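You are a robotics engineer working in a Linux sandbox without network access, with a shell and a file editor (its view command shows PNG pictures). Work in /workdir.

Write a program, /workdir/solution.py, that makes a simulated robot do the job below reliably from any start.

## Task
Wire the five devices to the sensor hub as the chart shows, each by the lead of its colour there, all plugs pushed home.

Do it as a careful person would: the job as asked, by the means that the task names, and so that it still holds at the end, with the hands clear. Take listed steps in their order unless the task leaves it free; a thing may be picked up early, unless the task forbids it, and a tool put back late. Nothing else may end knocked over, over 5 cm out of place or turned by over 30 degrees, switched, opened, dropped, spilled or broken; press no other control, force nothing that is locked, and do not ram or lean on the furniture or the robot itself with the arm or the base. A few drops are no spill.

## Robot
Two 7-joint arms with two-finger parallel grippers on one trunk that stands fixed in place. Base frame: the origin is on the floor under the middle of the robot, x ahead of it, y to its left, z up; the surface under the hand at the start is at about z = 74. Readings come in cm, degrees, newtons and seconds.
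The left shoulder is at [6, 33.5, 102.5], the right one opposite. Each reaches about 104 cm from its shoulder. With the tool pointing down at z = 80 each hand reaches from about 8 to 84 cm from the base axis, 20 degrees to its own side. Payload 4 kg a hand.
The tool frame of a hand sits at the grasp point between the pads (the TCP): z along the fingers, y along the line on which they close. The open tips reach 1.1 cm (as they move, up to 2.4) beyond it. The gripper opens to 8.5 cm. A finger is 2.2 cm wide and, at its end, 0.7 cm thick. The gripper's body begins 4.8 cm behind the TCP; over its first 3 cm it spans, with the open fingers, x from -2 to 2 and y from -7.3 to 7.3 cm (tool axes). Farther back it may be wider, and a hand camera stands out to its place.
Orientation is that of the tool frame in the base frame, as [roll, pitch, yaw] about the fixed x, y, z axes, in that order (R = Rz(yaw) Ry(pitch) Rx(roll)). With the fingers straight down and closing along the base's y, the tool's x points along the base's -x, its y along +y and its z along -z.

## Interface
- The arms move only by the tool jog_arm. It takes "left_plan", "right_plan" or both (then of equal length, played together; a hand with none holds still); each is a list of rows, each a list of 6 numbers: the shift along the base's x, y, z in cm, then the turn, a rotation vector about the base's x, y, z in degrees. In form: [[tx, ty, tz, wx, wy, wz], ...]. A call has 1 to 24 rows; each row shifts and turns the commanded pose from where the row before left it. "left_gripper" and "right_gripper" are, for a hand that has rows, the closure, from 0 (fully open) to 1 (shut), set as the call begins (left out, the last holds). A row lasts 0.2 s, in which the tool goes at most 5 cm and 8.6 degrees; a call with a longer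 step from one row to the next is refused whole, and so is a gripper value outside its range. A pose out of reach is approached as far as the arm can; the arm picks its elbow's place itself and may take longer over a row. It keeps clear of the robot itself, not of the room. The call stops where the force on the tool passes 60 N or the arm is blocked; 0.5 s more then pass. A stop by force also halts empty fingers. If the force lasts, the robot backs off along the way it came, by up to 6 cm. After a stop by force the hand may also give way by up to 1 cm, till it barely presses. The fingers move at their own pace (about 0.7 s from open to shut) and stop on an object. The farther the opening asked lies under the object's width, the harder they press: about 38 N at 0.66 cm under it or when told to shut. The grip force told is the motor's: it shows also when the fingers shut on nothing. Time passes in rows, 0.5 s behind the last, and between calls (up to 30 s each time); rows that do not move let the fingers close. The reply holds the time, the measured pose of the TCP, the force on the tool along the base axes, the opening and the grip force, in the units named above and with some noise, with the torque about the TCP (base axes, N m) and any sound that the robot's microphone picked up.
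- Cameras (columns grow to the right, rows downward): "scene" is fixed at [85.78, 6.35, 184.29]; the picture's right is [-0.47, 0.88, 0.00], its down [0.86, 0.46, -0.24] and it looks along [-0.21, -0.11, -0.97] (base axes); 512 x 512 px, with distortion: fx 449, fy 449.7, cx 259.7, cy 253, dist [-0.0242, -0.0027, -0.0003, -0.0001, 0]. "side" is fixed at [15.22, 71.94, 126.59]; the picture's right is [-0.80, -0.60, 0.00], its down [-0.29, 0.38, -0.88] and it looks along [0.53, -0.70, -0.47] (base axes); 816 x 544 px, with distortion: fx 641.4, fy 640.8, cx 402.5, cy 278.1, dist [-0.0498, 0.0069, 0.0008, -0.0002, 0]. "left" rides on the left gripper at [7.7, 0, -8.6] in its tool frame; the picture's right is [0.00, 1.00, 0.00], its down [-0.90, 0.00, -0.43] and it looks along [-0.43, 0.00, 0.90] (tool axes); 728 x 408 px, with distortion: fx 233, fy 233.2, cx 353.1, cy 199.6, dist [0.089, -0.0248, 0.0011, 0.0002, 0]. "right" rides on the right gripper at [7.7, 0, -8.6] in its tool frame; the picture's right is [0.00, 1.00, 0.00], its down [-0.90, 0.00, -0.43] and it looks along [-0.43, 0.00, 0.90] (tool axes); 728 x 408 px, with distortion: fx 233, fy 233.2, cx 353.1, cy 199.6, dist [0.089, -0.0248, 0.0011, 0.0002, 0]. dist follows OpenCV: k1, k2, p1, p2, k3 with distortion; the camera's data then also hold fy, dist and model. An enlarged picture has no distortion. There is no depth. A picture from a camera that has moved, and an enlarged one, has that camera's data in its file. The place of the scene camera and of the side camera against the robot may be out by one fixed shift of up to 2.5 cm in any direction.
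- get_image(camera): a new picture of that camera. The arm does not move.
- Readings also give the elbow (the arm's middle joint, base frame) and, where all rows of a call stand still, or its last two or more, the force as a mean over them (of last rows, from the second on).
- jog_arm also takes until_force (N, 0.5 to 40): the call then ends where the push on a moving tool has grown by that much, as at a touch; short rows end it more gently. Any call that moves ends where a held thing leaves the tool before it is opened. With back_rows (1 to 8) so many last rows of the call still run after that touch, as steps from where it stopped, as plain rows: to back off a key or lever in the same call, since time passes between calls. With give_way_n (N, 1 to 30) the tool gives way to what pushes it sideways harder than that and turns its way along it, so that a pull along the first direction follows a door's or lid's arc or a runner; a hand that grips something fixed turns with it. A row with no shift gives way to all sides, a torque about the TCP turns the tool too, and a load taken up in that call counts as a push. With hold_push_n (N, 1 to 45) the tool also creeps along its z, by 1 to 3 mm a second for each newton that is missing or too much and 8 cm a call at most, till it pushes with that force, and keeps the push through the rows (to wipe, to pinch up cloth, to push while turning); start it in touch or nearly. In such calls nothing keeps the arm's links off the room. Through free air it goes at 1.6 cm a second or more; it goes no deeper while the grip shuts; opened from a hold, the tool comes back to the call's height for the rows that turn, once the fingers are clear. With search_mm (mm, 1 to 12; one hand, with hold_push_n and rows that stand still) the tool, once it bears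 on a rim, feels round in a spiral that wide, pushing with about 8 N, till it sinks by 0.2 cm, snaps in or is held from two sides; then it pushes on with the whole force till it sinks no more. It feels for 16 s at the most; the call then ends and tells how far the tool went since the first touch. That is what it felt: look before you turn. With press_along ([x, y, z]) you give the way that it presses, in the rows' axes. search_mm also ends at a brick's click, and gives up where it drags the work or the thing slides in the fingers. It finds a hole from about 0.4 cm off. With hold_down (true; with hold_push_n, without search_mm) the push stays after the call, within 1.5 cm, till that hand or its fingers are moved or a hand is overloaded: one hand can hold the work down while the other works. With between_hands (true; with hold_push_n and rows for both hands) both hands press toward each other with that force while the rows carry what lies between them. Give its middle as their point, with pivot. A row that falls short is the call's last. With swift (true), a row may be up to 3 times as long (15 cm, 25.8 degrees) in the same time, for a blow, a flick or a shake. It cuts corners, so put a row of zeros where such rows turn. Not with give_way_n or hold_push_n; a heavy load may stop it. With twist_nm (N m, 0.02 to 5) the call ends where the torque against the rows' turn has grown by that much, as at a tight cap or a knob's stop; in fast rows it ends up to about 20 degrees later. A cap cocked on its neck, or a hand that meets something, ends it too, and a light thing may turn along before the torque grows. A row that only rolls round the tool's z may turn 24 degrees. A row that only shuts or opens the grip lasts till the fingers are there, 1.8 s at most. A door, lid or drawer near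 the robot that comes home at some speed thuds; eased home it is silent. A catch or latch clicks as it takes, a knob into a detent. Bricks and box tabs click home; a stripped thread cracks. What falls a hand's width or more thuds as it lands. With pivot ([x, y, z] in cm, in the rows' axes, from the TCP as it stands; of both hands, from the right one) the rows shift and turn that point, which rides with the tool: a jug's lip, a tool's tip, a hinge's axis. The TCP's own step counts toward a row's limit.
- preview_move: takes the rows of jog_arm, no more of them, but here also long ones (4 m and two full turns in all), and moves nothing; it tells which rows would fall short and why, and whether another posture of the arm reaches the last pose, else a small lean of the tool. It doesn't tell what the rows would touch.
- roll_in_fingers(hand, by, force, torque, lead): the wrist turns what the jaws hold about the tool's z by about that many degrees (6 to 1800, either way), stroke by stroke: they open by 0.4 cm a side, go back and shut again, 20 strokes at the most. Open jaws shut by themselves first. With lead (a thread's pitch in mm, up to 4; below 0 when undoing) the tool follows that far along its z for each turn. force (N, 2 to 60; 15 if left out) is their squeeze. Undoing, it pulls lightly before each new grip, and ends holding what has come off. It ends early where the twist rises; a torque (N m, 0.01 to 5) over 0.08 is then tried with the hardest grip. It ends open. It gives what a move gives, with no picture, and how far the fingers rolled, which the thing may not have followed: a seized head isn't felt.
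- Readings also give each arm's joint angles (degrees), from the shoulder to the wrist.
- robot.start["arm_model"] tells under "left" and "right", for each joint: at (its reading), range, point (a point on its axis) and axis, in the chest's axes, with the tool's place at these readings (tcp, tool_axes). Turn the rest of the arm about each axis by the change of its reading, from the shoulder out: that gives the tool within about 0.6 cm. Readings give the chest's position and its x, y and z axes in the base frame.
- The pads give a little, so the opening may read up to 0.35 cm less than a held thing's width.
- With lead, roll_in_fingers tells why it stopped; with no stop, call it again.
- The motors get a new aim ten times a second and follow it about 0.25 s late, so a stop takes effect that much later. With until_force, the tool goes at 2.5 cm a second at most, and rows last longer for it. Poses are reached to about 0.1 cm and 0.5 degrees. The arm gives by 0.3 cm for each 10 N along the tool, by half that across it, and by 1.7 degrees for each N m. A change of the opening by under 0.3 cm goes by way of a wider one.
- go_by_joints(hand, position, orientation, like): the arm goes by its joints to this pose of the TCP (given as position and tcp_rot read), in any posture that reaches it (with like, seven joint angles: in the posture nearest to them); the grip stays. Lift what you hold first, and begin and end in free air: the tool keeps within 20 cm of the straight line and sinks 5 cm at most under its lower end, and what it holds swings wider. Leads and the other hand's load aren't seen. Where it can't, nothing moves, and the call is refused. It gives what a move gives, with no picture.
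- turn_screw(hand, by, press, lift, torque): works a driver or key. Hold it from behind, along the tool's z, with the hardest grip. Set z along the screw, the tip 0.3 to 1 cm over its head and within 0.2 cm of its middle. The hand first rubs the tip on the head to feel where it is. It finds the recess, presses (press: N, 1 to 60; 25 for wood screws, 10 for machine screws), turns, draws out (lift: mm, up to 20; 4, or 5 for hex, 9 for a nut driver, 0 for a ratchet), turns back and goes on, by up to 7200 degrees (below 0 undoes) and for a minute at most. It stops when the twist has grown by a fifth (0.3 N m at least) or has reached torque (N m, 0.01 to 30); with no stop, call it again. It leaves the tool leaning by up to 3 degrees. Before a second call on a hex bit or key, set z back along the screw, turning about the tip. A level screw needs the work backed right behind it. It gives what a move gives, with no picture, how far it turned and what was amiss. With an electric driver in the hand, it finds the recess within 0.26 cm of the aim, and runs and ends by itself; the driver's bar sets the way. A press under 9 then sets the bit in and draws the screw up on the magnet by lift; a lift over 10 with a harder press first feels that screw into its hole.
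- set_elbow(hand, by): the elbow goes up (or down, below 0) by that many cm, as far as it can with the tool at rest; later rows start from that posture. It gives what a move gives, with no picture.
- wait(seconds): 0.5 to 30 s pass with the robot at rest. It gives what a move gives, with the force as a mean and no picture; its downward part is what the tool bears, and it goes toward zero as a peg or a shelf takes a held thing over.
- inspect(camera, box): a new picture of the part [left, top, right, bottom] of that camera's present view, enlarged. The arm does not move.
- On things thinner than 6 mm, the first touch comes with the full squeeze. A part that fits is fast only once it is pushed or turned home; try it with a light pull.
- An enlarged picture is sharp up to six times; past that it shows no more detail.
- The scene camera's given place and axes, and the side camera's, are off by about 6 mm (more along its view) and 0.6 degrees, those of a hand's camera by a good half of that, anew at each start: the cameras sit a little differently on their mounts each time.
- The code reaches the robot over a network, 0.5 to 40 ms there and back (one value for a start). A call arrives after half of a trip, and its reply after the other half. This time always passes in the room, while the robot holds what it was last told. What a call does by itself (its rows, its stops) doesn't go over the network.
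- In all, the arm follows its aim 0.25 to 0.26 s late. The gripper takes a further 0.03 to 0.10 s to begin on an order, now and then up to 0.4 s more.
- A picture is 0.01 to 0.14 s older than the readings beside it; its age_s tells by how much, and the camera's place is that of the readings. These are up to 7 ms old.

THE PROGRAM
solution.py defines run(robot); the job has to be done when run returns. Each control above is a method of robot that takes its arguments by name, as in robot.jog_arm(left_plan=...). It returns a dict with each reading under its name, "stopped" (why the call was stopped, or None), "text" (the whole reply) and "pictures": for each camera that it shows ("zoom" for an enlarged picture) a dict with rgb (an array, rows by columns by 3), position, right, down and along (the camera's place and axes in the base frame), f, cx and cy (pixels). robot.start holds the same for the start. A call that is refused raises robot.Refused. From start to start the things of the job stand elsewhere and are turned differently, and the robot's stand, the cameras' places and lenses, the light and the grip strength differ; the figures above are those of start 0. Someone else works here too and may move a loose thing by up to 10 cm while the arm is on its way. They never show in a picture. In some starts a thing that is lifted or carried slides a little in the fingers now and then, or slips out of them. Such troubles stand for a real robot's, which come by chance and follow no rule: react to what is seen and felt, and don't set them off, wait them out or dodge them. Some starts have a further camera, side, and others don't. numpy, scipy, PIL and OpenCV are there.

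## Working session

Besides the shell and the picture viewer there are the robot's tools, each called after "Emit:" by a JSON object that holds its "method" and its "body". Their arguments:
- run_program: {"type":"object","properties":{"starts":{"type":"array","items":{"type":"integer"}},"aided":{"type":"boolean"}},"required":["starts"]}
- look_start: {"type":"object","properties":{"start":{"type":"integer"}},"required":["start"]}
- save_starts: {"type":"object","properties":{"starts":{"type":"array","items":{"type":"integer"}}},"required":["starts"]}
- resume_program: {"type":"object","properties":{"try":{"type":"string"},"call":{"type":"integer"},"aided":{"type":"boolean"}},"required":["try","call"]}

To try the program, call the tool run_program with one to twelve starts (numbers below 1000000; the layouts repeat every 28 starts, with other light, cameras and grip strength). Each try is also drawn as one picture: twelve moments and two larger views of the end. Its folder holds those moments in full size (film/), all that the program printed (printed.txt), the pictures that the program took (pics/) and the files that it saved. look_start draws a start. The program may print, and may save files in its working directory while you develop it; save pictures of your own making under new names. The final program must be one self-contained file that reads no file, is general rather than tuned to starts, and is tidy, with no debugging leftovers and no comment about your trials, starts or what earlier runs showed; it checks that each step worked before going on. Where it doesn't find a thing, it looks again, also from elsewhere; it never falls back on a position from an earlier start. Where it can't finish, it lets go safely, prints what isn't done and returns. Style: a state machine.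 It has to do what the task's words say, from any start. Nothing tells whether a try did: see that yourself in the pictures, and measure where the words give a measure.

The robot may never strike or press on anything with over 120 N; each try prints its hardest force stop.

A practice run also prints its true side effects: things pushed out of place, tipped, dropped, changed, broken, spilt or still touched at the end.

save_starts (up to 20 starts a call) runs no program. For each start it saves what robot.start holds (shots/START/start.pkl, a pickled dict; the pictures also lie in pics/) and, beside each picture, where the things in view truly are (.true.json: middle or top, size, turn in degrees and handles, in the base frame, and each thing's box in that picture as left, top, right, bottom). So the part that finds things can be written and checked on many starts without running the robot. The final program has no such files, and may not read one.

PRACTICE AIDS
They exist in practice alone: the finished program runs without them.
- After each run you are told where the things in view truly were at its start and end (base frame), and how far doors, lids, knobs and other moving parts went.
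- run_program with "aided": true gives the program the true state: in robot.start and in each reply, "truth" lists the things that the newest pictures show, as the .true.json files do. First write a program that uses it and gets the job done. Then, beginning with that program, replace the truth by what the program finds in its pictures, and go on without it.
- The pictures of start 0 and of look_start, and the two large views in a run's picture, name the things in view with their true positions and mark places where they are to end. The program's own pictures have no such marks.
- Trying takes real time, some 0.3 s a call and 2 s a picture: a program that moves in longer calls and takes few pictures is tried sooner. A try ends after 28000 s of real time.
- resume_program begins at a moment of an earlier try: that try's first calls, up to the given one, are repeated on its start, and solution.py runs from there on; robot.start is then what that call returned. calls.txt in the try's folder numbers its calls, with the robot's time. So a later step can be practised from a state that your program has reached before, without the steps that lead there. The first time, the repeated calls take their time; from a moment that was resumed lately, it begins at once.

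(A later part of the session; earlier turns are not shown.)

```bash
cd /workdir && ls && wc -l src/*.py && cat src/a_head.py src/b_arm.py
```

```text
all.py
ba0.npy
ba0.py
ba1.npy
ba1.py
base.py
bg.pkl
cal012.pkl
col012.pkl
data.py
dev.py
exp1.py
exp2.py
exp3.py
exp4.py
faults.py
faults3.py
find.npy
hubs.npy
inh.pkl
kin.py
lg.sh
log.txt
m1.txt
m2.txt
m3.txt
m4.txt
mkres.py
mkset.py
mock.py
mock2.py
mock3.py
mock4.py
mock5.py
mock6.py
mock7.py
mock8.py
montage.py
pick.txt
pics
r1.py
r2.py
runs
samples.pkl
shots
sol_017.py
sol_027.py
solution.py
spy.py
src
srs.py
start0
t.py
t_bg.py
t_bg2.py
t_blob.py
t_blob2.py
t_cal.py
t_cand.py
t_chart.py
t_dim.py
t_find.py
t_hang.py
t_hub.py
t_inh.py
t_inh2.py
t_ins.py
t_null.py
t_pick.py
t_plug.py
t_pred.py
t_pres.py
t_rest.py
t_show.py
t_slide.py
t_station.py
t_z.py
v
  113 src/a_head.py
  244 src/b_arm.py
   99 src/c_view.py
   87 src/d_board.py
   87 src/e_chart.py
  183 src/f_plug.py
  547 src/g_job.py
 1360 total
"""Wire five devices to a sensor hub as a wiring chart shows.

Both hand cameras are calibrated on the board's sockets and the chart is read. Each lead is then
picked up by one plug, passed to the other hand, caught by its hanging plug, and pushed home at the
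device and at the hub. Lengths are in cm, angles in degrees, places in the robot's base frame.
"""
import re
from collections import namedtuple
from contextlib import suppress
from itertools import product

import cv2
import numpy as np
from scipy.optimize import least_squares, linear_sum_assignment
from scipy.spatial.transform import Rotation

UP, LEVEL = np.array([0.0, 0.0, 1.0]), np.array([1.0, 1.0, 0.0])
SIDE = {"left": 1, "right": -1}
OTHER = {"left": "right", "right": "left"}
SHOULDER = (6.0, 33.5)
TABLE_Z = 74.0

# The board: rings of the hub's ports and of the devices, from the top of the middle port's ring.
HUB_HEIGHT = 4.3
PORT_PITCH = 4.2
HOLE_RADIUS, RING_RADIUS = 0.45, 0.95
RINGS = np.array([[0, PORT_PITCH * (2 - k), 0] for k in range(5)]
                 + [[10, 20 - 10 * k, z] for k, z in enumerate((2.2, 2.2, 0.8, 1.4, 1.2))])
WALL_Y, TABLE_EDGE_X = -61.5, -14.0
# Its blocks as (least x, most x, middle y, half width, top): the plate, the hub and the devices.
PLATE = (-4.3, 13.5, 0, 26, -3.5)
BLOCKS = [(-3.5, 1.5, 0, 10.7, -0.4)] + [(7.3, 11.5, y, half, z - 0.4)
                                         for (_, y, z), half in zip(RINGS[5:], (1.7, 1.7, 3.2, 1.7, 2.4))]

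# A plug, measured back from the tip of its pin.
PIN_END, COLLAR_END, BODY_END, PLUG_END = 1.2, 2.42, 4.58, 5.6
PIN_RADIUS, CORNER_RADIUS, REAR_RADIUS = 0.39, 0.855, 0.79
ENTERED, HOME_DEPTH = 0.45, 1.25      # how far the tip is in its socket

# The grip for plugging in: the plug leans from the fingers towards the hand's camera.
LEAN = 35.0
NOSE = np.array([np.sin(np.radians(LEAN)), 0.0, np.cos(np.radians(LEAN))])
ACROSS = np.array([NOSE[2], 0.0, -NOSE[0]])
GRIP_BACK, PASS_BACK = 4.9, 5.3

# The grip for picking up, across the collar; and corners of the gripper at its opening, finger tips first.
COLLAR_BACK, COLLAR_DEPTH, PICK_GAP = 1.15, 1.8, 3.2
GRIPPER = np.array([[middle + a * x, b * y, z] for middle, x, y, z in (
    (0, 1.1, 2.3, 2.25), (0, 1.1, 1.6, 2.25), (0, 1.2, 3.0, -1.2), (0, 1.8, 5.5, -4.6), (7.7, 2.0, 2.4, -6.4))
    for a in (-1, 1) for b in (-1, 1)])


class Setback(Exception):
    """A step did not work out as planned."""


# ---------------------------------------------------------------- geometry

def unit(v):
    v = np.asarray(v, float)
    return v / np.linalg.norm(v, axis=-1, keepdims=True)


def turn(rotvec):
    return Rotation.from_rotvec(rotvec, degrees=True).as_matrix()


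def rotvec(matrix):
    return Rotation.from_matrix(matrix).as_rotvec(degrees=True)


def near(pose, other, distance, angle):
    return np.linalg.norm(pose[0] - other[0]) < distance and np.linalg.norm(rotvec(pose[1] @ other[1].T)) < angle


def heading(azimuth):
    return np.array([np.cos(np.radians(azimuth)), np.sin(np.radians(azimuth)), 0.0])


def square_to(v, axis):
    """The direction of the part of v that is square to the axis."""
    return unit(v - axis * np.sum(v * axis, axis=-1, keepdims=True))


def tool_axes(z, x):
    x = square_to(x, z)
    return np.column_stack([x, np.cross(z, x), z])


def aim(azimuth, tilt):
    """Fingers tilted from straight down towards the azimuth, with the camera behind them."""
    return turn(azimuth * UP) @ turn([0, -tilt, 0]) @ np.diag([-1.0, 1.0, -1.0])


def leaning_grip(plug, forward, back):
    """The tool's pose on a plug's body, so far behind its tip, with the fingers leaning forward of it."""
    axes = tool_axes(NOSE[2] * plug.nose + NOSE[0] * square_to(forward, plug.nose), plug.nose)
    return plug.at(back) + 0.75 * axes @ ACROSS, axes


def collar_grip(plug, height=0.0):
    """The tool's pose above a lying plug's collar, with the camera over the cable."""
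    nose = unit(unit(plug.nose * LEVEL) + np.clip(plug.nose[2], -0.35, 0.35) * UP)
    axes = tool_axes(square_to(-UP, nose), -nose)
    return plug.at(COLLAR_BACK) - COLLAR_DEPTH * axes[:, 2] + height * UP, axes


def high_above(plug):
    """The pose in free air, well within reach, from which the hand comes down on a lying plug."""
    position, axes = collar_grip(plug, 12)
    return np.clip(position, [45, -np.inf, 101], [62, np.inf, np.inf]), axes


# ---------------------------------------------------------------- arms

class Arm:
    """The kinematics of one arm, to foresee the postures that a move leads to."""

    def __init__(self, start, hand):
        model, chest = start["arm_model"][hand], np.array(start["chest position"])
        self.side = SIDE[hand]
        self.zero, self.range = np.array(model["at"]), np.array(model["range"])
        self.points, self.axes = np.array(model["point"]) + chest, unit(model["axis"])
        self.tcp, self.tool = np.array(model["tcp"]) + chest, np.array(model["tool_axes"]).T

    def forward(self, joints):
        """The tool's place and axes, and each joint's point and axis."""
        rotation, shift, points, axes = np.eye(3), np.zeros(3), [], []
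        for point, own in zip(self.points, turn(self.axes * (joints - self.zero)[:, None])):
            points.append(rotation @ point + shift)
            rotation = rotation @ own
            shift = points[-1] - rotation @ point
            axes.append(rotation @ self.axes[len(axes)])
        return rotation @ self.tcp + shift, rotation @ self.tool, np.array(points), np.array(axes)

    def jacobian(self, joints):
        tcp, tool, points, axes = self.forward(joints)
        return tcp, tool, np.vstack([np.cross(axes, tcp - points).T, 20 * axes.T])

    def follow(self, joints, poses):
        """The joint angles along a path of the tool, each step taken with the least joint motion."""
        trace = []
        for position, axes in poses:
            for _ in range(2):
                tcp, tool, jacobian = self.jacobian(joints)
                error = np.r_[position - tcp, 20 * np.radians(rotvec(axes @ tool.T))]
                step = jacobian.T @ np.linalg.solve(jacobian @ jacobian.T + 0.5 * np.eye(6), error)
                joints = joints + np.degrees(step)
            trace.append(joints)
        return np.array(trace)

    def elbow(self, joints):
        return self.forward(joints)[2][3]

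    def swivel(self, joints):
        """How far the elbow is swung outwards from its highest place, about the line to the wrist."""
        shoulder, elbow, wrist = self.forward(joints)[2][[1, 3, 5]]
        up = square_to(UP, unit(wrist - shoulder))
        out = self.side * np.cross(up, unit(wrist - shoulder))
        return np.degrees(np.arctan2((elbow - shoulder) @ out, (elbow - shoulder) @ up))

    def swung(self, joints, least):
        """Postures with the tool at rest and the elbow swung, down to the least swivel; the nearest first."""
        tcp, tool, jacobian = self.jacobian(joints)
        now, found = self.swivel(joints), []
        for sign in (1, -1):
            posture, way = joints, sign * np.linalg.svd(jacobian)[2][-1]
            for steps in range(1, 16):
                free = np.linalg.svd(self.jacobian(posture)[2])[2][-1]
                way = free * np.sign(free @ way)
                posture = self.follow(posture + 10 * way, [(tcp, tool)])[-1]
                if not min(least, now) < self.swivel(posture) < max(70, now) or self.margin(posture) < 2:
                    break
                found.append((steps, posture))
        return [posture for _, posture in sorted(found, key=lambda entry: entry[0])]

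    def margin(self, joints):
        return min((joints - self.range[:, 0]).min(), (self.range[:, 1] - joints).min())

    def strain(self, trace, wall):
        """How far postures come too near a joint's stop, a straight shoulder or wrist, or the wall."""
        nearest = min(self.elbow(joints)[1] for joints in trace[::2]) if self.side < 0 else np.inf
        lacks = [8 - self.margin(trace), 12 - trace[:, 1].min(), 14 - trace[:, 5].min(), 6 * (wall + 10 - nearest)]
        return np.maximum(lacks, 0).sum()

    def posture(self, position, axes, out, wall):
        """Joint angles for a pose of the tool with the elbow high and about so far out; None if there are none."""
        def misfit(joints):
            tcp, tool, points, _ = self.forward(joints)
            return np.r_[position - tcp, 0.3 * rotvec(axes @ tool.T), min(points[3, 1] - wall - 11, 0),
                         0.03 * (points[3, 1] - max(self.side * out, wall + 12))]

        low, high = [-100, 12, -150, 5, -165, -112, -165], [100, 90, 60, 140, 165, 112, 165]
        best = min((least_squares(misfit, [-20, 30, -50, 90, 20, 60, roll], bounds=(low, high), max_nfev=25)
                    for roll in (120, 0, -120)), key=lambda fit: fit.cost)
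        return best.x if np.linalg.norm(best.fun[:7]) < 0.5 else None


def path(start, goal, extra_roll, shares):
    """Poses between two poses: the fingers swing the short way while the tool rolls evenly."""
    (p0, r0), (p1, r1) = start, goal
    normal = np.cross(r0[:, 2], r1[:, 2])
    sine = np.linalg.norm(normal)
    swing = normal / max(sine, 1e-9) * np.degrees(np.arctan2(sine, r0[:, 2] @ r1[:, 2]))
    roll = rotvec((turn(swing) @ r0).T @ r1)[2]
    roll -= extra_roll * np.sign(roll)
    poses = [(p0 + t * (p1 - p0), turn(t * swing) @ r0 @ turn(t * roll * UP)) for t in shares]
    return poses, np.hypot(np.linalg.norm(swing), roll)


class Rig:
    """The robot's hands and their cameras."""

    def __init__(self, robot):
        self.robot, self.state = robot, robot.start
        self.arm = {hand: Arm(robot.start, hand) for hand in SIDE}
        self.lens = {hand: View(robot.start["pictures"][hand]) for hand in SIDE}
        self.mount = {}
        for hand, view in self.lens.items():
            position, axes = self.pose(hand)
            self.mount[hand] = axes.T @ (view.position - position), axes.T @ view.axes
        self.correction = {hand: np.zeros(6) for hand in SIDE}
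        self.wall = -np.inf
        self.sounds = set()

    def pose(self, hand):
        return (np.array(self.state[hand + "_position"], float),
                Rotation.from_euler("xyz", self.state[hand + "_tcp_rot"], degrees=True).as_matrix())

    def joints(self, hand):
        return np.array(self.state[hand + "_joint angles"], float)

    def opening(self, hand):
        return self.state[hand + "_opening"]

    def call(self, control, **arguments):
        try:
            self.state = {**self.state, **getattr(self.robot, control)(**arguments)}
        except self.robot.Refused as refusal:
            raise Setback(f"{control} was refused: {refusal}") from None
        for line in self.state["text"].splitlines():
            self.sounds.update(re.findall(r"\w+", line) if line.startswith("heard") else ())
        return self.state

    def heard(self, sound):
        """Whether a sound was heard since this was last asked."""
        found = sound in self.sounds
        self.sounds.discard(sound)
        return found

    def strain(self, hand, posture, goal, extra_roll):
        """How ill the arm would fare on a straight move that begins in this posture."""
        arm, start = self.arm[hand], self.pose(hand)
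        steps = 3 + int(path(start, goal, extra_roll, [])[1] / 8 + np.linalg.norm(goal[0] - start[0]) / 4)
        return arm.strain(arm.follow(posture, path(start, goal, extra_roll, np.linspace(0, 1, steps))[0]), self.wall)

    def prepare(self, hand, goal):
        """Set the elbow so that the arm can follow a move; gives the extra roll that the move needs."""
        arm, start, joints = self.arm[hand], self.pose(hand), self.joints(hand)
        if near(start, goal, 4, 10):
            return 0
        rolls = (0,) if near(start, goal, np.inf, 60) else (0, 360)
        extra = min(rolls, key=lambda roll: self.strain(hand, joints, goal, roll) + roll / 36)
        least, best, free = self.strain(hand, joints, goal, extra), joints, start[0][2] > 97
        for posture in arm.swung(joints, -12 if free else 15) if least > 0.5 else ():
            strain = self.strain(hand, posture, goal, extra)
            if strain < least - 0.5:
                least, best = strain, posture
            if least <= 0.5:
                break
        rise = arm.elbow(best)[2] - arm.elbow(joints)[2]
        if best is not joints and free and min(arm.swivel(best), arm.swivel(joints)) < 30:
            with suppress(Setback):     # near its top, the elbow's height says little about its place
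                self.go(hand, *start, best)
        elif abs(rise) > 0.2:
            self.call("set_elbow", hand=hand, by=float(rise))
        return extra

    def move(self, goals, speed=4.5, gap=None, ease=0, touch=None):
        """Move hands in straight lines to their (position, axes); ease spreads start and stop over rows.

        With touch, the move ends where it meets that force. Tells whether it got all the way.
        """
        extra, count = {}, 1
        for hand, goal in goals.items():
            extra[hand] = self.prepare(hand, goal)
            angle = path(self.pose(hand), goal, extra[hand], [])[1]
            length = np.linalg.norm(goal[0] - self.pose(hand)[0])
            count = max(count, int(np.ceil(max(length / speed, angle / 8.4))))
        weights = np.convolve(np.ones(count), np.ones(ease + 1))
        shares = np.r_[0, np.cumsum(weights) / weights.sum(), 1]
        rows, options = {}, {"until_force": touch} if touch else {}
        for hand, goal in goals.items():
            poses = path(self.pose(hand), goal, extra[hand], shares)[0]
            rows[hand] = np.array([[*(b[0] - a[0]), *rotvec(b[1] @ a[1].T)] for a, b in zip(poses, poses[1:])])
            options.update({hand + "_gripper": 1 - gap / 8.5} if gap else {})
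        for first in range(0, len(shares) - 1, 24):
            plans = {hand + "_plan": plan[first:first + 24].round(4).tolist() for hand, plan in rows.items()}
            if self.call("jog_arm", **plans, **options)["stopped"]:
                if touch:
                    return False
                raise Setback("a move was stopped: " + self.state["stopped"])
        for hand, goal in goals.items():
            if not near(self.pose(hand), goal, 2, 8):
                raise Setback(f"the {hand} hand fell short of its goal")
        return True

    def shift(self, hand, by, **options):
        position, axes = self.pose(hand)
        return self.move({hand: (position + by, axes)}, **options)

    def travel(self, hand, position, axes, out=45):
        """Take a hand through free air to a pose, in a fresh posture with the elbow about so far out."""
        posture = self.arm[hand].posture(position, axes, out, self.wall)
        if posture is None:
            raise Setback(f"a place is out of the {hand} hand's reach")
        self.go(hand, position, axes, posture)

    def go(self, hand, position, axes, posture):
        self.call("go_by_joints", hand=hand, position=position.tolist(), like=posture.tolist(),
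                  orientation=Rotation.from_matrix(axes).as_euler("xyz", degrees=True).tolist())
        if self.state["stopped"]:
            raise Setback("a move was stopped: " + self.state["stopped"])

    def reach(self, goals, **options):
        """Take hands to poses in free air: straight where the arm can follow, else by the joints."""
        for hand, goal in goals.items():
            if self.strain(hand, self.joints(hand), goal, 0) > 10:
                self.travel(hand, *goal)
        self.move(goals, **options)

    def grip(self, hand, gap):
        self.call("jog_arm", **{hand + "_plan": [[0] * 6], hand + "_gripper": 1 - gap / 8.5})

    def camera(self, hand):
        """The hand's camera where it stands now, without a picture."""
        (position, axes), (offset, facing) = self.pose(hand), self.mount[hand]
        return self.lens[hand].placed(position + axes @ offset, axes @ facing).corrected(self.correction[hand])

    def look(self, hand):
        return View(self.call("get_image", camera=hand)["pictures"][hand]).corrected(self.correction[hand])

    def zoom(self, hand, points, margin):
        """An enlarged picture that holds the points with a margin in cm; None if they are out of view."""
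        camera, points = self.camera(hand), np.atleast_2d(points)
        depth = camera.depth(points).min()
        if depth < 3:
            return None
        pixels, pad = camera.project(points), margin * camera.fx / depth
        size = np.array(camera.rgb.shape[1::-1])
        low, high = np.clip(pixels.min(0) - pad, 0, size), np.clip(pixels.max(0) + pad, 0, size)
        if (high - low).min() < 16:
            return None
        reply = self.call("inspect", camera=hand, box=[int(v) for v in (*low, *high)])
        return View(reply["pictures"]["zoom"]).corrected(self.correction[hand])
```

```bash
cd /workdir && cat src/c_view.py src/d_board.py
```

```text
# ---------------------------------------------------------------- pictures

class View:
    """A picture together with its camera."""

    def __init__(self, picture):
        self.rgb = picture["rgb"]
        self.position = np.array(picture["position"], float)
        self.axes = Rotation.from_matrix(np.column_stack([picture[k] for k in ("right", "down", "along")])).as_matrix()
        self.fx, self.fy = picture["f"], picture.get("fy", picture["f"])
        self.centre = np.array([picture["cx"], picture["cy"]]) - 0.5
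        self.distortion = picture.get("dist")
        self.told = self.position, self.axes

    def placed(self, position, axes):
        other = View.__new__(View)
        other.__dict__.update(self.__dict__, position=position, axes=axes, told=(position, axes))
        return other

    def corrected(self, correction):
        """This view with its told place put right by a shift and a turn in the camera's own axes."""
        position, axes = self.told
        other = self.placed(position + axes @ correction[:3], axes @ turn(correction[3:]))
        other.told = self.told
        return other

    def depth(self, points):
        return (points - self.position) @ self.axes[:, 2]

    def project(self, points):
        local = (points - self.position) @ self.axes
        depth = np.maximum(local[..., 2], 0.1)
        x, y = local[..., 0] / depth, local[..., 1] / depth
        if self.distortion is not None:
            k1, k2, p1, p2, k3 = self.distortion
            r2 = np.minimum(x * x + y * y, 3.5)
            radial = 1 + r2 * (k1 + r2 * (k2 + r2 * k3))
            x, y = (x * radial + 2 * p1 * x * y + p2 * (r2 + 2 * x * x),
                    y * radial + p1 * (r2 + 2 * y * y) + 2 * p2 * x * y)
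        return np.stack([self.fx * x, self.fy * y], -1) + self.centre

    def shows(self, points, border=2):
        pixels = self.project(points)
        return np.all((pixels >= border) & (pixels <= np.array(self.rgb.shape[1::-1]) - 1 - border), -1)

    def sample(self, points, image=None):
        """The picture's values where a two-dimensional array of points shows."""
        return pick(self.rgb if image is None else image, self.project(points))


def grid(centre, right, down, width, height, step):
    """Points of a flat patch, as rows by columns."""
    across, along = (np.arange(-n, n + 1) * step for n in (round(width / step / 2), round(height / step / 2)))
    return centre + across[None, :, None] * np.asarray(right) + along[:, None, None] * np.asarray(down)


def likeness(image, pattern, floor):
    """The correlation of a pattern with each part of an image; parts flatter than floor count less."""
    pattern, ones = pattern - pattern.mean(), np.full_like(pattern, 1 / pattern.size)
    mean, square = (cv2.matchTemplate(values, ones, cv2.TM_CCORR) for values in (image, image * image))
    spread = np.sqrt(np.maximum(square - mean * mean, 0) + floor ** 2)
    return cv2.matchTemplate(image, pattern, cv2.TM_CCORR) / (spread * pattern.std() * pattern.size)


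def pick(image, pixels):
    return cv2.remap(image, np.float32(pixels), None, cv2.INTER_LINEAR)


def climb(score, seeds, strides, reach, rounds):
    """Let each seed climb to a better score within reach of zero; gives them and their scores, best first."""
    random, reach = np.random.default_rng(0), np.asarray(reach, float)
    count, size = seeds.shape
    root = np.tile(strides, (count, 1, 1))
    for _ in range(rounds):
        steps = random.normal(size=(count, 64, size)) @ root
        steps[:, 0] = 0
        guesses = np.clip(seeds[:, None] + steps, -reach, reach)
        scores = score(guesses.reshape(-1, size)).reshape(count, -1)
        best = np.take_along_axis(guesses, np.argsort(-scores)[:, :10, None], 1)
        best[:, 1:] -= seeds[:, None]
        spreads = best[:, 1:].transpose(0, 2, 1) @ best[:, 1:] / 9
        root = np.linalg.cholesky(0.6 * spreads + 0.4 * root.transpose(0, 2, 1) @ root + 1e-9 * np.eye(size))
        seeds, root = best[:, 0], root.transpose(0, 2, 1)
    order = np.argsort(-scores.max(1))
    return seeds[order], scores.max(1)[order]


def search(score, reach, count, seeds=12, rounds=8):
    """Scatter guesses within reach of zero and let the best few climb."""
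    reach = np.asarray(reach, float)
    guesses = reach * np.random.default_rng(0).uniform(-1, 1, (count, len(reach)))
    scores = np.concatenate([score(part) for part in np.array_split(guesses, 1 + count // 1000)])
    return climb(score, guesses[np.argsort(-scores)[:seeds]], np.diag(reach) * count ** (-1 / len(reach)), reach, rounds)


def tone(rgb):
    """Colour as redness, blueness and brightness, such that a change of light only shifts it."""
    red, green, blue = np.moveaxis(np.log(np.float32(rgb) + 12), -1, 0)
    return np.stack([red - green, blue - green, green], -1)


# ---------------------------------------------------------------- the board

class Board:
    """The plate with the hub and the devices; its x runs from the hub to the devices."""

    def __init__(self, origin, yaw):
        self.origin, self.yaw = np.array(origin, float), yaw
        self.axes = turn(yaw * UP)
        self.rings = self.origin + RINGS @ self.axes.T

    def at(self, x, y, z):
        return self.origin + self.axes @ [x, y, z]

    def local(self, points):
        return (points - self.origin) @ self.axes

    def top(self, points, blocks, margin):
        """The height of the blocks, widened by a margin, or else of the table, at each point."""
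        x, y, _ = np.moveaxis(self.local(points), -1, 0)
        tops = [np.where((x > near - margin) & (x < far + margin) & (np.abs(y - middle) < half + margin), top, -HUB_HEIGHT)
                for near, far, middle, half, top in blocks]
        return self.origin[2] + np.max(tops, 0)


def find_hub(view):
    """The board, roughly, from the row of five rings on the hub; None if the picture has no such row."""
    step, best, board = 0.15, 0.5, None
    along, across = np.moveaxis(grid([0, 0], [1, 0], [0, 1], 2.6, 20.6, step), -1, 0)
    radius = np.hypot(along, (across + PORT_PITCH / 2) % PORT_PITCH - PORT_PITCH / 2)
    row = cv2.GaussianBlur(np.float32((radius > HOLE_RADIUS) & (radius < RING_RADIUS)), (0, 0), 0.8)
    for yaw in np.arange(-21, 22, 1.5):
        points = grid([52, 0, TABLE_Z + HUB_HEIGHT], heading(yaw), heading(yaw + 90), 50, 80, step)
        light = np.sqrt(view.sample(points).mean(2, dtype=np.float32))
        _, score, _, (column, line) = cv2.minMaxLoc(likeness(light, row, 0.3))
        if score > best:
            best, board = score, Board(points[line + row.shape[0] // 2, column + row.shape[1] // 2], yaw)
    return board


def spot_hole(view, centre, reach):
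    """The pixel at which a socket's hole shows, within reach of centre; None if it is not clear."""
    step, rim = 0.03, HOLE_RADIUS + 0.2
    points = grid(centre, [1, 0, 0], [0, 1, 0], 2 * (reach + rim), 2 * (reach + rim), step)
    if not view.shows(grid(centre, [1, 0, 0], [0, 1, 0], 1.6, 1.6, 0.8)).all():
        return None
    light = cv2.GaussianBlur(view.sample(points, view.rgb.mean(2, dtype=np.float32)), (0, 0), 1)
    slope = np.dstack([cv2.Sobel(light, -1, 1, 0), cv2.Sobel(light, -1, 0, 1)])
    steepness = np.linalg.norm(slope, axis=2, keepdims=True)
    slope /= steepness + 0.3 * np.percentile(steepness, 95) + 1
    offsets = grid([0, 0], [1, 0], [0, 1], 2 * rim, 2 * rim, step)
    radius = np.linalg.norm(offsets, axis=2, keepdims=True) + 1e-6
    weight = np.exp(-((radius - HOLE_RADIUS) / 0.05) ** 2)
    score = cv2.matchTemplate(slope, np.float32(offsets / radius * weight / weight.sum()), cv2.TM_CCORR)
    _, best, _, place = cv2.minMaxLoc(cv2.resize(score, None, fx=8, fy=8, interpolation=cv2.INTER_CUBIC))
    shift = ((np.array(place) + 0.5) / 8 - np.array(score.shape) / 2) * step
    return view.project(centre + [*shift, 0]) if best > 0.45 else None


def calibrate(board, views):
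    """Fit the board's place and both hand cameras' corrections to the sockets seen in (hand, view) pairs."""
    def unpack(x):
        return Board(x[:3], x[3]), {"left": x[4:10], "right": x[10:]}

    def misfit(x):
        board, correction = unpack(x)
        errors = [(view.corrected(correction[hand]).project(board.rings[rings]) - pixels).ravel() / scale
                  for hand, view, rings, pixels, scale in sightings]
        return np.concatenate([*errors, x[4:] / np.tile([0.3, 0.3, 0.3, 0.4, 0.4, 0.4], 2),
                               [(x[2] - TABLE_Z - HUB_HEIGHT) / 0.3]])

    x = np.r_[board.origin, board.yaw, np.zeros(12)]
    for reach in (1.2, 0.5, 0.25):
        board, correction = unpack(x)
        sightings = []
        for hand, view in views:
            found = {k: spot_hole(view.corrected(correction[hand]), ring, reach) for k, ring in enumerate(board.rings)}
            rings = [k for k in found if found[k] is not None]
            if rings:
                sightings.append((hand, view, rings, np.array([found[k] for k in rings]), 0.1 + view.fx / 2500))
        fit = least_squares(misfit, x, loss="cauchy", f_scale=2 + 8 * reach * (reach > 0.3))
        x = fit.x
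    counts = [sum(len(rings) for seen_by, _, rings, _, _ in sightings if seen_by == hand) for hand in SIDE]
    if min(counts) < 14 or np.median(np.abs(fit.fun)) > 2:
        raise Setback("the sockets were not seen well enough")
    return unpack(x)
```

```bash
cd /workdir && cat src/e_chart.py src/f_plug.py
```

```text
# ---------------------------------------------------------------- the chart

class Chart:
    """The leaning sheet: each row has a device's colour, a bar in the lead's colour and a port's number."""

    LEAN, SIZE, ROWS = 30.0, (42.0, 30.0), -8.45 + 5.05 * np.arange(5)

    def __init__(self, view):
        self.view = view
        across, down = np.moveaxis(grid([0, 1.7], [1, 0], [0, 1], 41, 25.2, 0.7), -1, 0).reshape(2, -1)
        in_row = down - self.ROWS[np.abs(down[:, None] - self.ROWS).argmin(1)]
        box = (np.abs(across - 15.25) < 4.2) & (np.abs(in_row) < 1.8)
        bar = (np.abs(across - 4.9) < 6.1) & (np.abs(in_row - 0.75) < 0.5)
        swatch = (np.abs(across + 17.8) < 1.5) & (np.abs(in_row) < 1.65)
        words = (np.abs(in_row + 1.0 * (across > -1.5)) < 0.9) & (np.abs(across) < 18.8) & ~swatch
        ink = np.float32(box | bar | swatch)[~words] - np.mean((box | bar | swatch)[~words])
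        light = cv2.GaussianBlur(view.rgb.min(2).astype(np.float32), (0, 0), view.fx / 200)

        def score(shifts):
            seen = view.sample(self.points(usual + shifts, across[~words], down[~words]), light)
            return -(seen @ ink) / ((seen.std(1) + 5) * ink.std() * ink.size)

        usual = np.array([82, 0, TABLE_Z + 13.65, 0])
        shifts, scores = search(score, [18, 24, 0.2, 24], 4000, seeds=4, rounds=10)
        if scores[0] < 0.6:
            raise Setback("the chart was not found")
        self.place = usual + shifts[0]

    def points(self, places, across, down):
        """Points of the sheet for each (x, y, z, yaw) of its middle."""
        yaw, lean = np.radians(places[:, 3]), np.radians(self.LEAN)
        ahead = np.stack([np.cos(yaw), np.sin(yaw), 0 * yaw], -1)[:, None]
        return (places[:, None, :3] + across[:, None] * np.cross(ahead, UP)
                - down[:, None] * (np.sin(lean) * ahead + np.cos(lean) * UP))

    def top(self, points):
        """The height of the sheet and its stand at each point."""
        ahead, lean = heading(self.place[3]), np.radians(self.LEAN)
        along, across = (points - self.place[:3]) @ ahead, (points - self.place[:3]) @ np.cross(ahead, UP)
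        rise = np.minimum((along + 1) / np.tan(lean), self.SIZE[1] / 2)
        return np.where((np.abs(across) < self.SIZE[0] / 2 + 1) & (along < 16), self.place[2] + rise, 0)

    def patch(self, across, down, width, height, step=0.1):
        flat = grid([across, down], [1, 0], [0, 1], width, height, step)
        return self.view.sample(self.points(self.place[None], *flat.reshape(-1, 2).T).reshape(*flat.shape[:2], 3))

    def colours(self, across, down, width, height):
        return np.array([np.median(self.patch(across, row + down, width, height), (0, 1)) for row in self.ROWS])

    def lead_colours(self):
        """Each row's lead colour, and the colour of the paper."""
        return self.colours(4.9, 0.75, 10, 0.3), np.median(self.colours(-8, 1.8, 10, 0.6), 0)

    def mismatch(self, board, view, hub_view):
        """How badly each row fits each device, by its colour, and each port, by the shape of its number."""
        right, down = -board.axes[:, 1], -board.axes[:, 0]
        tops = [np.median(view.sample(grid(ring + 1.5 * down - 0.4 * UP, right, down, 2, 0.4, 0.1)), (0, 1))
                for ring in board.rings[5:]]
        tops, swatches = (t - t.mean(0) for t in (tone(tops), tone(self.colours(-17.8, 0, 1.6, 1.6))))
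        printed = [digit(hub_view.sample(grid(ring + 2.43 * down - 0.4 * UP, right, down, 2.6, 2.4, 0.05)))
                   for ring in board.rings[:5]]
        asked = [digit(self.patch(18.15, row, 2.2, 2.2, 0.04)) for row in self.ROWS]
        return np.array([np.linalg.norm(swatches[:, None] - tops, axis=2), 1 - np.array(asked) @ np.transpose(printed)])


def digit(rgb):
    """The shape of the light figure in the middle of a patch, as a unit vector."""
    light = rgb.mean(2).astype(np.uint8)
    mask = cv2.threshold(light, 0, 1, cv2.THRESH_BINARY + cv2.THRESH_OTSU)[1]
    _, labels, boxes, middles = cv2.connectedComponentsWithStats(cv2.morphologyEx(mask, cv2.MORPH_OPEN, np.ones((3, 3))))
    if len(boxes) < 2:
        raise Setback("a port's number was not readable")
    figure = 1 + np.argmax(boxes[1:, 4] / (5 + np.linalg.norm(middles[1:] - np.array(mask.shape[::-1]) / 2, axis=1)))
    left, top, width, height, _ = boxes[figure]
    shape = cv2.getRectSubPix(np.float32(light), (int(0.8 * height), int(height)), (left + width / 2, top + height / 2))
    shape = cv2.resize(shape, (12, 15), interpolation=cv2.INTER_AREA).ravel()
    return unit(shape - shape.mean())


def assign(mismatch, limit):
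    """The best column for each row, if that is also each row's own best and good enough."""
    rows, columns = linear_sum_assignment(mismatch)
    if (columns != mismatch.argmin(1)).any() or mismatch[rows, columns].max() > limit:
        raise Setback("the chart was not readable")
    return columns


# ---------------------------------------------------------------- plugs

class Plug:
    """Where a plug is: its middle, the way it points, and how well a picture bears that out."""

    def __init__(self, middle, nose, score=0.0):
        self.middle, self.nose, self.score = np.array(middle, float), unit(nose), score

    def at(self, back):
        """The point of its axis that lies so far behind its tip."""
        return self.middle + (PLUG_END / 2 - back) * self.nose

    def halfway(self, other):
        return Plug((self.middle + other.middle) / 2, self.nose + other.nose)

    def turned(self, angle):
        return Plug(self.middle, turn(angle * UP) @ self.nose)

    def carried(self, position, axes):
        """This plug, given in a tool's frame, in the base frame."""
        return Plug(position + axes @ self.middle, axes @ self.nose, self.score)

    def gripped(self, position, axes):
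        """This plug in the frame of a tool whose fingers have shut on it, and so have brought it midway between them."""
        return Plug((self.middle - position) @ axes * [1, 0, 1], self.nose @ axes * [1, 0, 1])


def catching(plug, side, holder):
    """How far to turn a hanging lead about the upright, and the way to face, for an easy grip on its plug.

    The holding hand, whose pose is given, turns along and has to stay clear of the catching wrist.
    """
    if plug.nose[2] < -0.97:
        return 0, heading(-25 * side)
    obstacles = holder[0] - plug.middle + GRIPPER @ holder[1].T

    def awkwardness(choice):
        angle, azimuth = choice
        position, axes = leaning_grip(plug.turned(angle), heading(azimuth), GRIP_BACK)
        wrist = position - np.outer([13, 19, 25], axes[:, 2]) - plug.middle
        room = np.linalg.norm(wrist[:, None] - obstacles @ turn(angle * UP).T, axis=2).min()
        lacks = [(11 - room) / 20, side * axes[1, 2], axes[2, 2] + 0.5]
        return np.maximum(lacks, 0).sum() + abs(angle) / 2000 + abs(azimuth) / 5000

    angle, azimuth = min(product(-side * np.arange(0, 121, 20), -side * np.array([25, 50])), key=awkwardness)
    return angle, heading(azimuth)


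def colour_match(rgb, colour, paper):
    """From 0 to 1, how well each pixel fits a colour printed on the chart's paper."""
    seen, wanted = (rgb + np.float32(1)) / np.float32(paper), np.float32(colour / paper)
    light = seen.sum(-1)
    hue, wanted_hue = seen / light[..., None], wanted / wanted.sum()
    tolerance = np.hypot(0.035 + 0.15 * np.linalg.norm(wanted_hue - 1 / 3), 0.012 / light)
    shade = np.log(light / wanted.sum()) + 0.3
    shade /= np.where(shade > 0, 0.55, 0.8)
    return np.float32(np.exp(-0.5 * (((hue - wanted_hue) ** 2).sum(-1) / tolerance ** 2 + shade ** 2)))


def edge_field(rgb, blur):
    """For each pixel, the direction of a nearby edge as a doubled angle, at most 1 long."""
    smooth = cv2.GaussianBlur(tone(rgb), (0, 0), blur)
    x, y = (cv2.Sobel(smooth, -1, dx, 1 - dx, scale=0.3 * blur) for dx in (1, 0))
    field = np.dstack([(y * y - x * x).sum(2), -2 * (x * y).sum(2)]) / ((x * x + y * y).sum(2, keepdims=True) + 0.015)
    return cv2.GaussianBlur(field, (0, 0), blur)


def plug_shape(middles, noses, rolls, eye):
    """For many plugs: the lines that they show to the eye, the lines' weights, and points on their parts.

    A spot on a plug is (distance behind the tip, radius, angle), with 90 degrees facing the eye.
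    """
    toward = square_to(eye - middles, noses)
    side, slant = np.cross(noses, toward), (noses * unit(middles - eye)).sum(-1)
    front, zero = np.sign(slant), 0 * rolls
    first, last = (rolls + 27) % 60 - 27, (rolls - 147) % 60 + 147
    corners = [first, first + 60, np.minimum(first + 120, last), last]
    outline = [(PIN_END, CORNER_RADIUS), (COLLAR_END, CORNER_RADIUS),
               ((COLLAR_END + BODY_END) / 2, (CORNER_RADIUS + REAR_RADIUS) / 2), (BODY_END, REAR_RADIUS)]
    hidden = 0.7 * np.clip(slant / np.sqrt(1.01 - slant ** 2), 0, 1.2)
    lines = [(0.6, (0.04, PIN_RADIUS, front * a), (0.04, PIN_RADIUS, front * (a + 53))) for a in (10, 63, 117)]
    for a, b in zip(corners, corners[1:]):
        share = np.cos(np.radians(a)) - np.cos(np.radians(b))
        lines += [(weight * share, (*rim, sign * a), (*rim, sign * b))
                  for weight, rim, sign in ((1, outline[0], front), (1.3, outline[1], 1), (1, outline[3], 1))]
    for a in (0, 180):
        lines += [(1, (0.15, PIN_RADIUS, a), (PIN_END - hidden, PIN_RADIUS, a)), (0.8, (5, 0.41, a), (5.58, 0.33, a))]
    lines += [(0.9, (*start, a), (*end, a)) for a in (first, last) for start, end in zip(outline, outline[1:])]
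    lines += [(0.6 * np.sin(np.radians(a)) ** 4, (*outline[0], a), (*outline[1], a)) for a in corners[1:3]]
    parts = ([(back, PIN_RADIUS, a) for back in (0.3, 0.6) for a in (55, 125)]
             + [(back, 0.78, a) for back in (1.5, 2.1) for a in (70, 110)]
             + [(back, 0.75, a) for back in (2.7, 3.45, 4.2) for a in (45, 90, 135)] + [(5.2, 0.35, 90)])

    def place(spots):
        back, radius, angle = (np.stack([v + zero for v in values], 1)[..., None] for values in zip(*spots))
        angle = np.radians(angle)
        return (middles[:, None] + (PLUG_END / 2 - back) * noses[:, None]
                + radius * (np.cos(angle) * side[:, None] + np.sin(angle) * toward[:, None]))

    weights, starts, ends = zip(*lines)
    weights = np.stack([weight + zero for weight in weights], 1)
    return place(starts), place(ends), weights / weights.sum(1, keepdims=True), place(parts)


def fit_plug(view, colour, paper, guess, reach, side):
    """The plug that fits a picture best, near a guess.

    reach bounds the shifts along the guess's nose, along side and along the line of sight, and the
    swings of the nose towards side and square to that.
    """
    side = square_to(side, guess.nose)
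    shifts = np.array([guess.nose, side, unit(guess.middle - view.position)])
    swings = np.array([guess.nose, side, np.cross(guess.nose, side)])
    scale = view.fx / view.depth(guess.middle)
    light = cv2.GaussianBlur(view.rgb, (0, 0), max(0.06 * scale, 0.5))
    dark = 1 / (1 + ((light / np.float32(paper)).mean(2) / 0.33) ** 3)
    paints = np.dstack([colour_match(light, colour, paper), dark])

    def poses(x):
        swing, rise = np.radians(x[:, 3]), np.radians(x[:, 4])
        noses = np.stack([np.cos(swing) * np.cos(rise), np.sin(swing) * np.cos(rise), np.sin(rise)], 1)
        return guess.middle + x[:, :3] @ shifts, noses @ swings

    def scorer(blur, painted):
        edges = edge_field(view.rgb, max(blur * scale, 0.7))

        def score(x):
            starts, ends, weights, parts = plug_shape(*poses(x), x[:, 5], view.position)
            starts, ends = view.project(starts), view.project(ends)
            dx, dy = np.moveaxis(ends - starts, -1, 0)
            wanted = np.stack([dx * dx - dy * dy, 2 * dx * dy], -1) / (dx * dx + dy * dy + 0.01)[..., None]
            seen = sum(pick(edges, starts + t * (ends - starts)) for t in (0.15, 0.38, 0.62, 0.85)) / 4
            paint = view.sample(parts, paints)
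            pin, collar, body = paint[:, :4, 1].mean(1), paint[:, 4:8].max(2).mean(1), paint[:, 8:, 0].mean(1)
            return ((1 - painted) * ((seen * wanted).sum(2) * weights).sum(1)
                    + painted * (0.7 * body + 0.3 * pin - 0.2 * collar))

        return score

    strides, limits = np.diag([*np.minimum(reach, [0.06, 0.06, 0.4, 3, 3]), 12]), [*reach, 90]
    x = search(scorer(0.12, 0.4), [*reach, 30], int(np.clip(40 * np.prod(reach[:3]), 6000, 30000)))[0]
    x = climb(scorer(0.05, 0.15), x[:8], strides, limits, 12)[0]
    x = climb(scorer(0.025, 0), x[:3], strides / 2, limits, 16)[0][:1]
    middles, noses = poses(x)
    return Plug(middles[0], noses[0], scorer(0.03, 0.4)(x)[0])


def likeliest_colour(view, plug, colours, paper):
    """Which of the colours a plug's body has; its black pin tells the light, and faces that glare are left out."""
    parts = plug_shape(plug.middle[None], plug.nose[None], np.zeros(1), view.position)[3]
    spots = view.sample(parts, cv2.GaussianBlur(view.rgb, (0, 0), 1))[0] + 0.1
    pin, faces = np.sort(spots[:4].sum(1))[:2].mean(), spots[8:]
    dull = faces[np.argsort(faces.sum(1))[1:5]].mean(0) * 0.7 * colours.sum(1).min() / pin
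    return np.argmax([colour_match(dull[None], colour, paper)[0] for colour in colours])


def glimpses(view, colour, paper, points):
    """Rough plugs on a level patch of points: a stretch of the colour that stands out and has a dark pin ahead."""
    step, axes = np.linalg.norm(points[0, 1] - points[0, 0]), unit(points[[0, 1], [1, 0]] - points[0, 0])
    seen = view.sample(points)
    paint = cv2.GaussianBlur(colour_match(seen, colour, paper), (0, 0), 0.3 / step)
    tones = cv2.GaussianBlur(tone(seen), (0, 0), 0.15 / step)

    def score(nose):
        def at(image, back, aside):
            shift = axes @ ((PLUG_END / 2 - back) * nose + aside * np.cross(UP, nose)) / step
            return cv2.warpAffine(image, np.c_[np.eye(2), -shift], image.shape[1::-1], borderMode=cv2.BORDER_REPLICATE)

        left, body, right = (sum(at(tones, back, aside) for back in (2.9, 3.5, 4.1)) / 3 for aside in (-1.35, 0, 1.35))
        outline = np.minimum(np.linalg.norm(body - left, axis=2), np.linalg.norm(body - right, axis=2))
        pin, *around = (at(tones[..., 2], *spot) for spot in ((0.55, 0), (0.5, -0.95), (0.5, 0.95), (-0.6, 0)))
        dark = np.maximum(np.min(around, 0) - pin, 0)
        painted = np.min([at(paint, 3.5, 0), (at(paint, 2.9, 0) + at(paint, 4.1, 0)) / 2,
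                          (at(paint, 3.5, -0.5) + at(paint, 3.5, 0.5)) / 1.6], 0)
        return painted * outline / (outline + 0.2) * (dark + 0.03) / (dark + 0.6)

    noses = np.array([heading(azimuth) for azimuth in range(0, 360, 15)])
    scores = np.array([score(nose) for nose in noses])
    best = scores.max(0) * view.shows(points)
    peaks = (best == cv2.dilate(best, np.ones((int(3 / step),) * 2))) & (best > 0.04)
    return [Plug(*found) for found in zip(points[peaks], noses[scores.argmax(0)[peaks]], best[peaks])]
```

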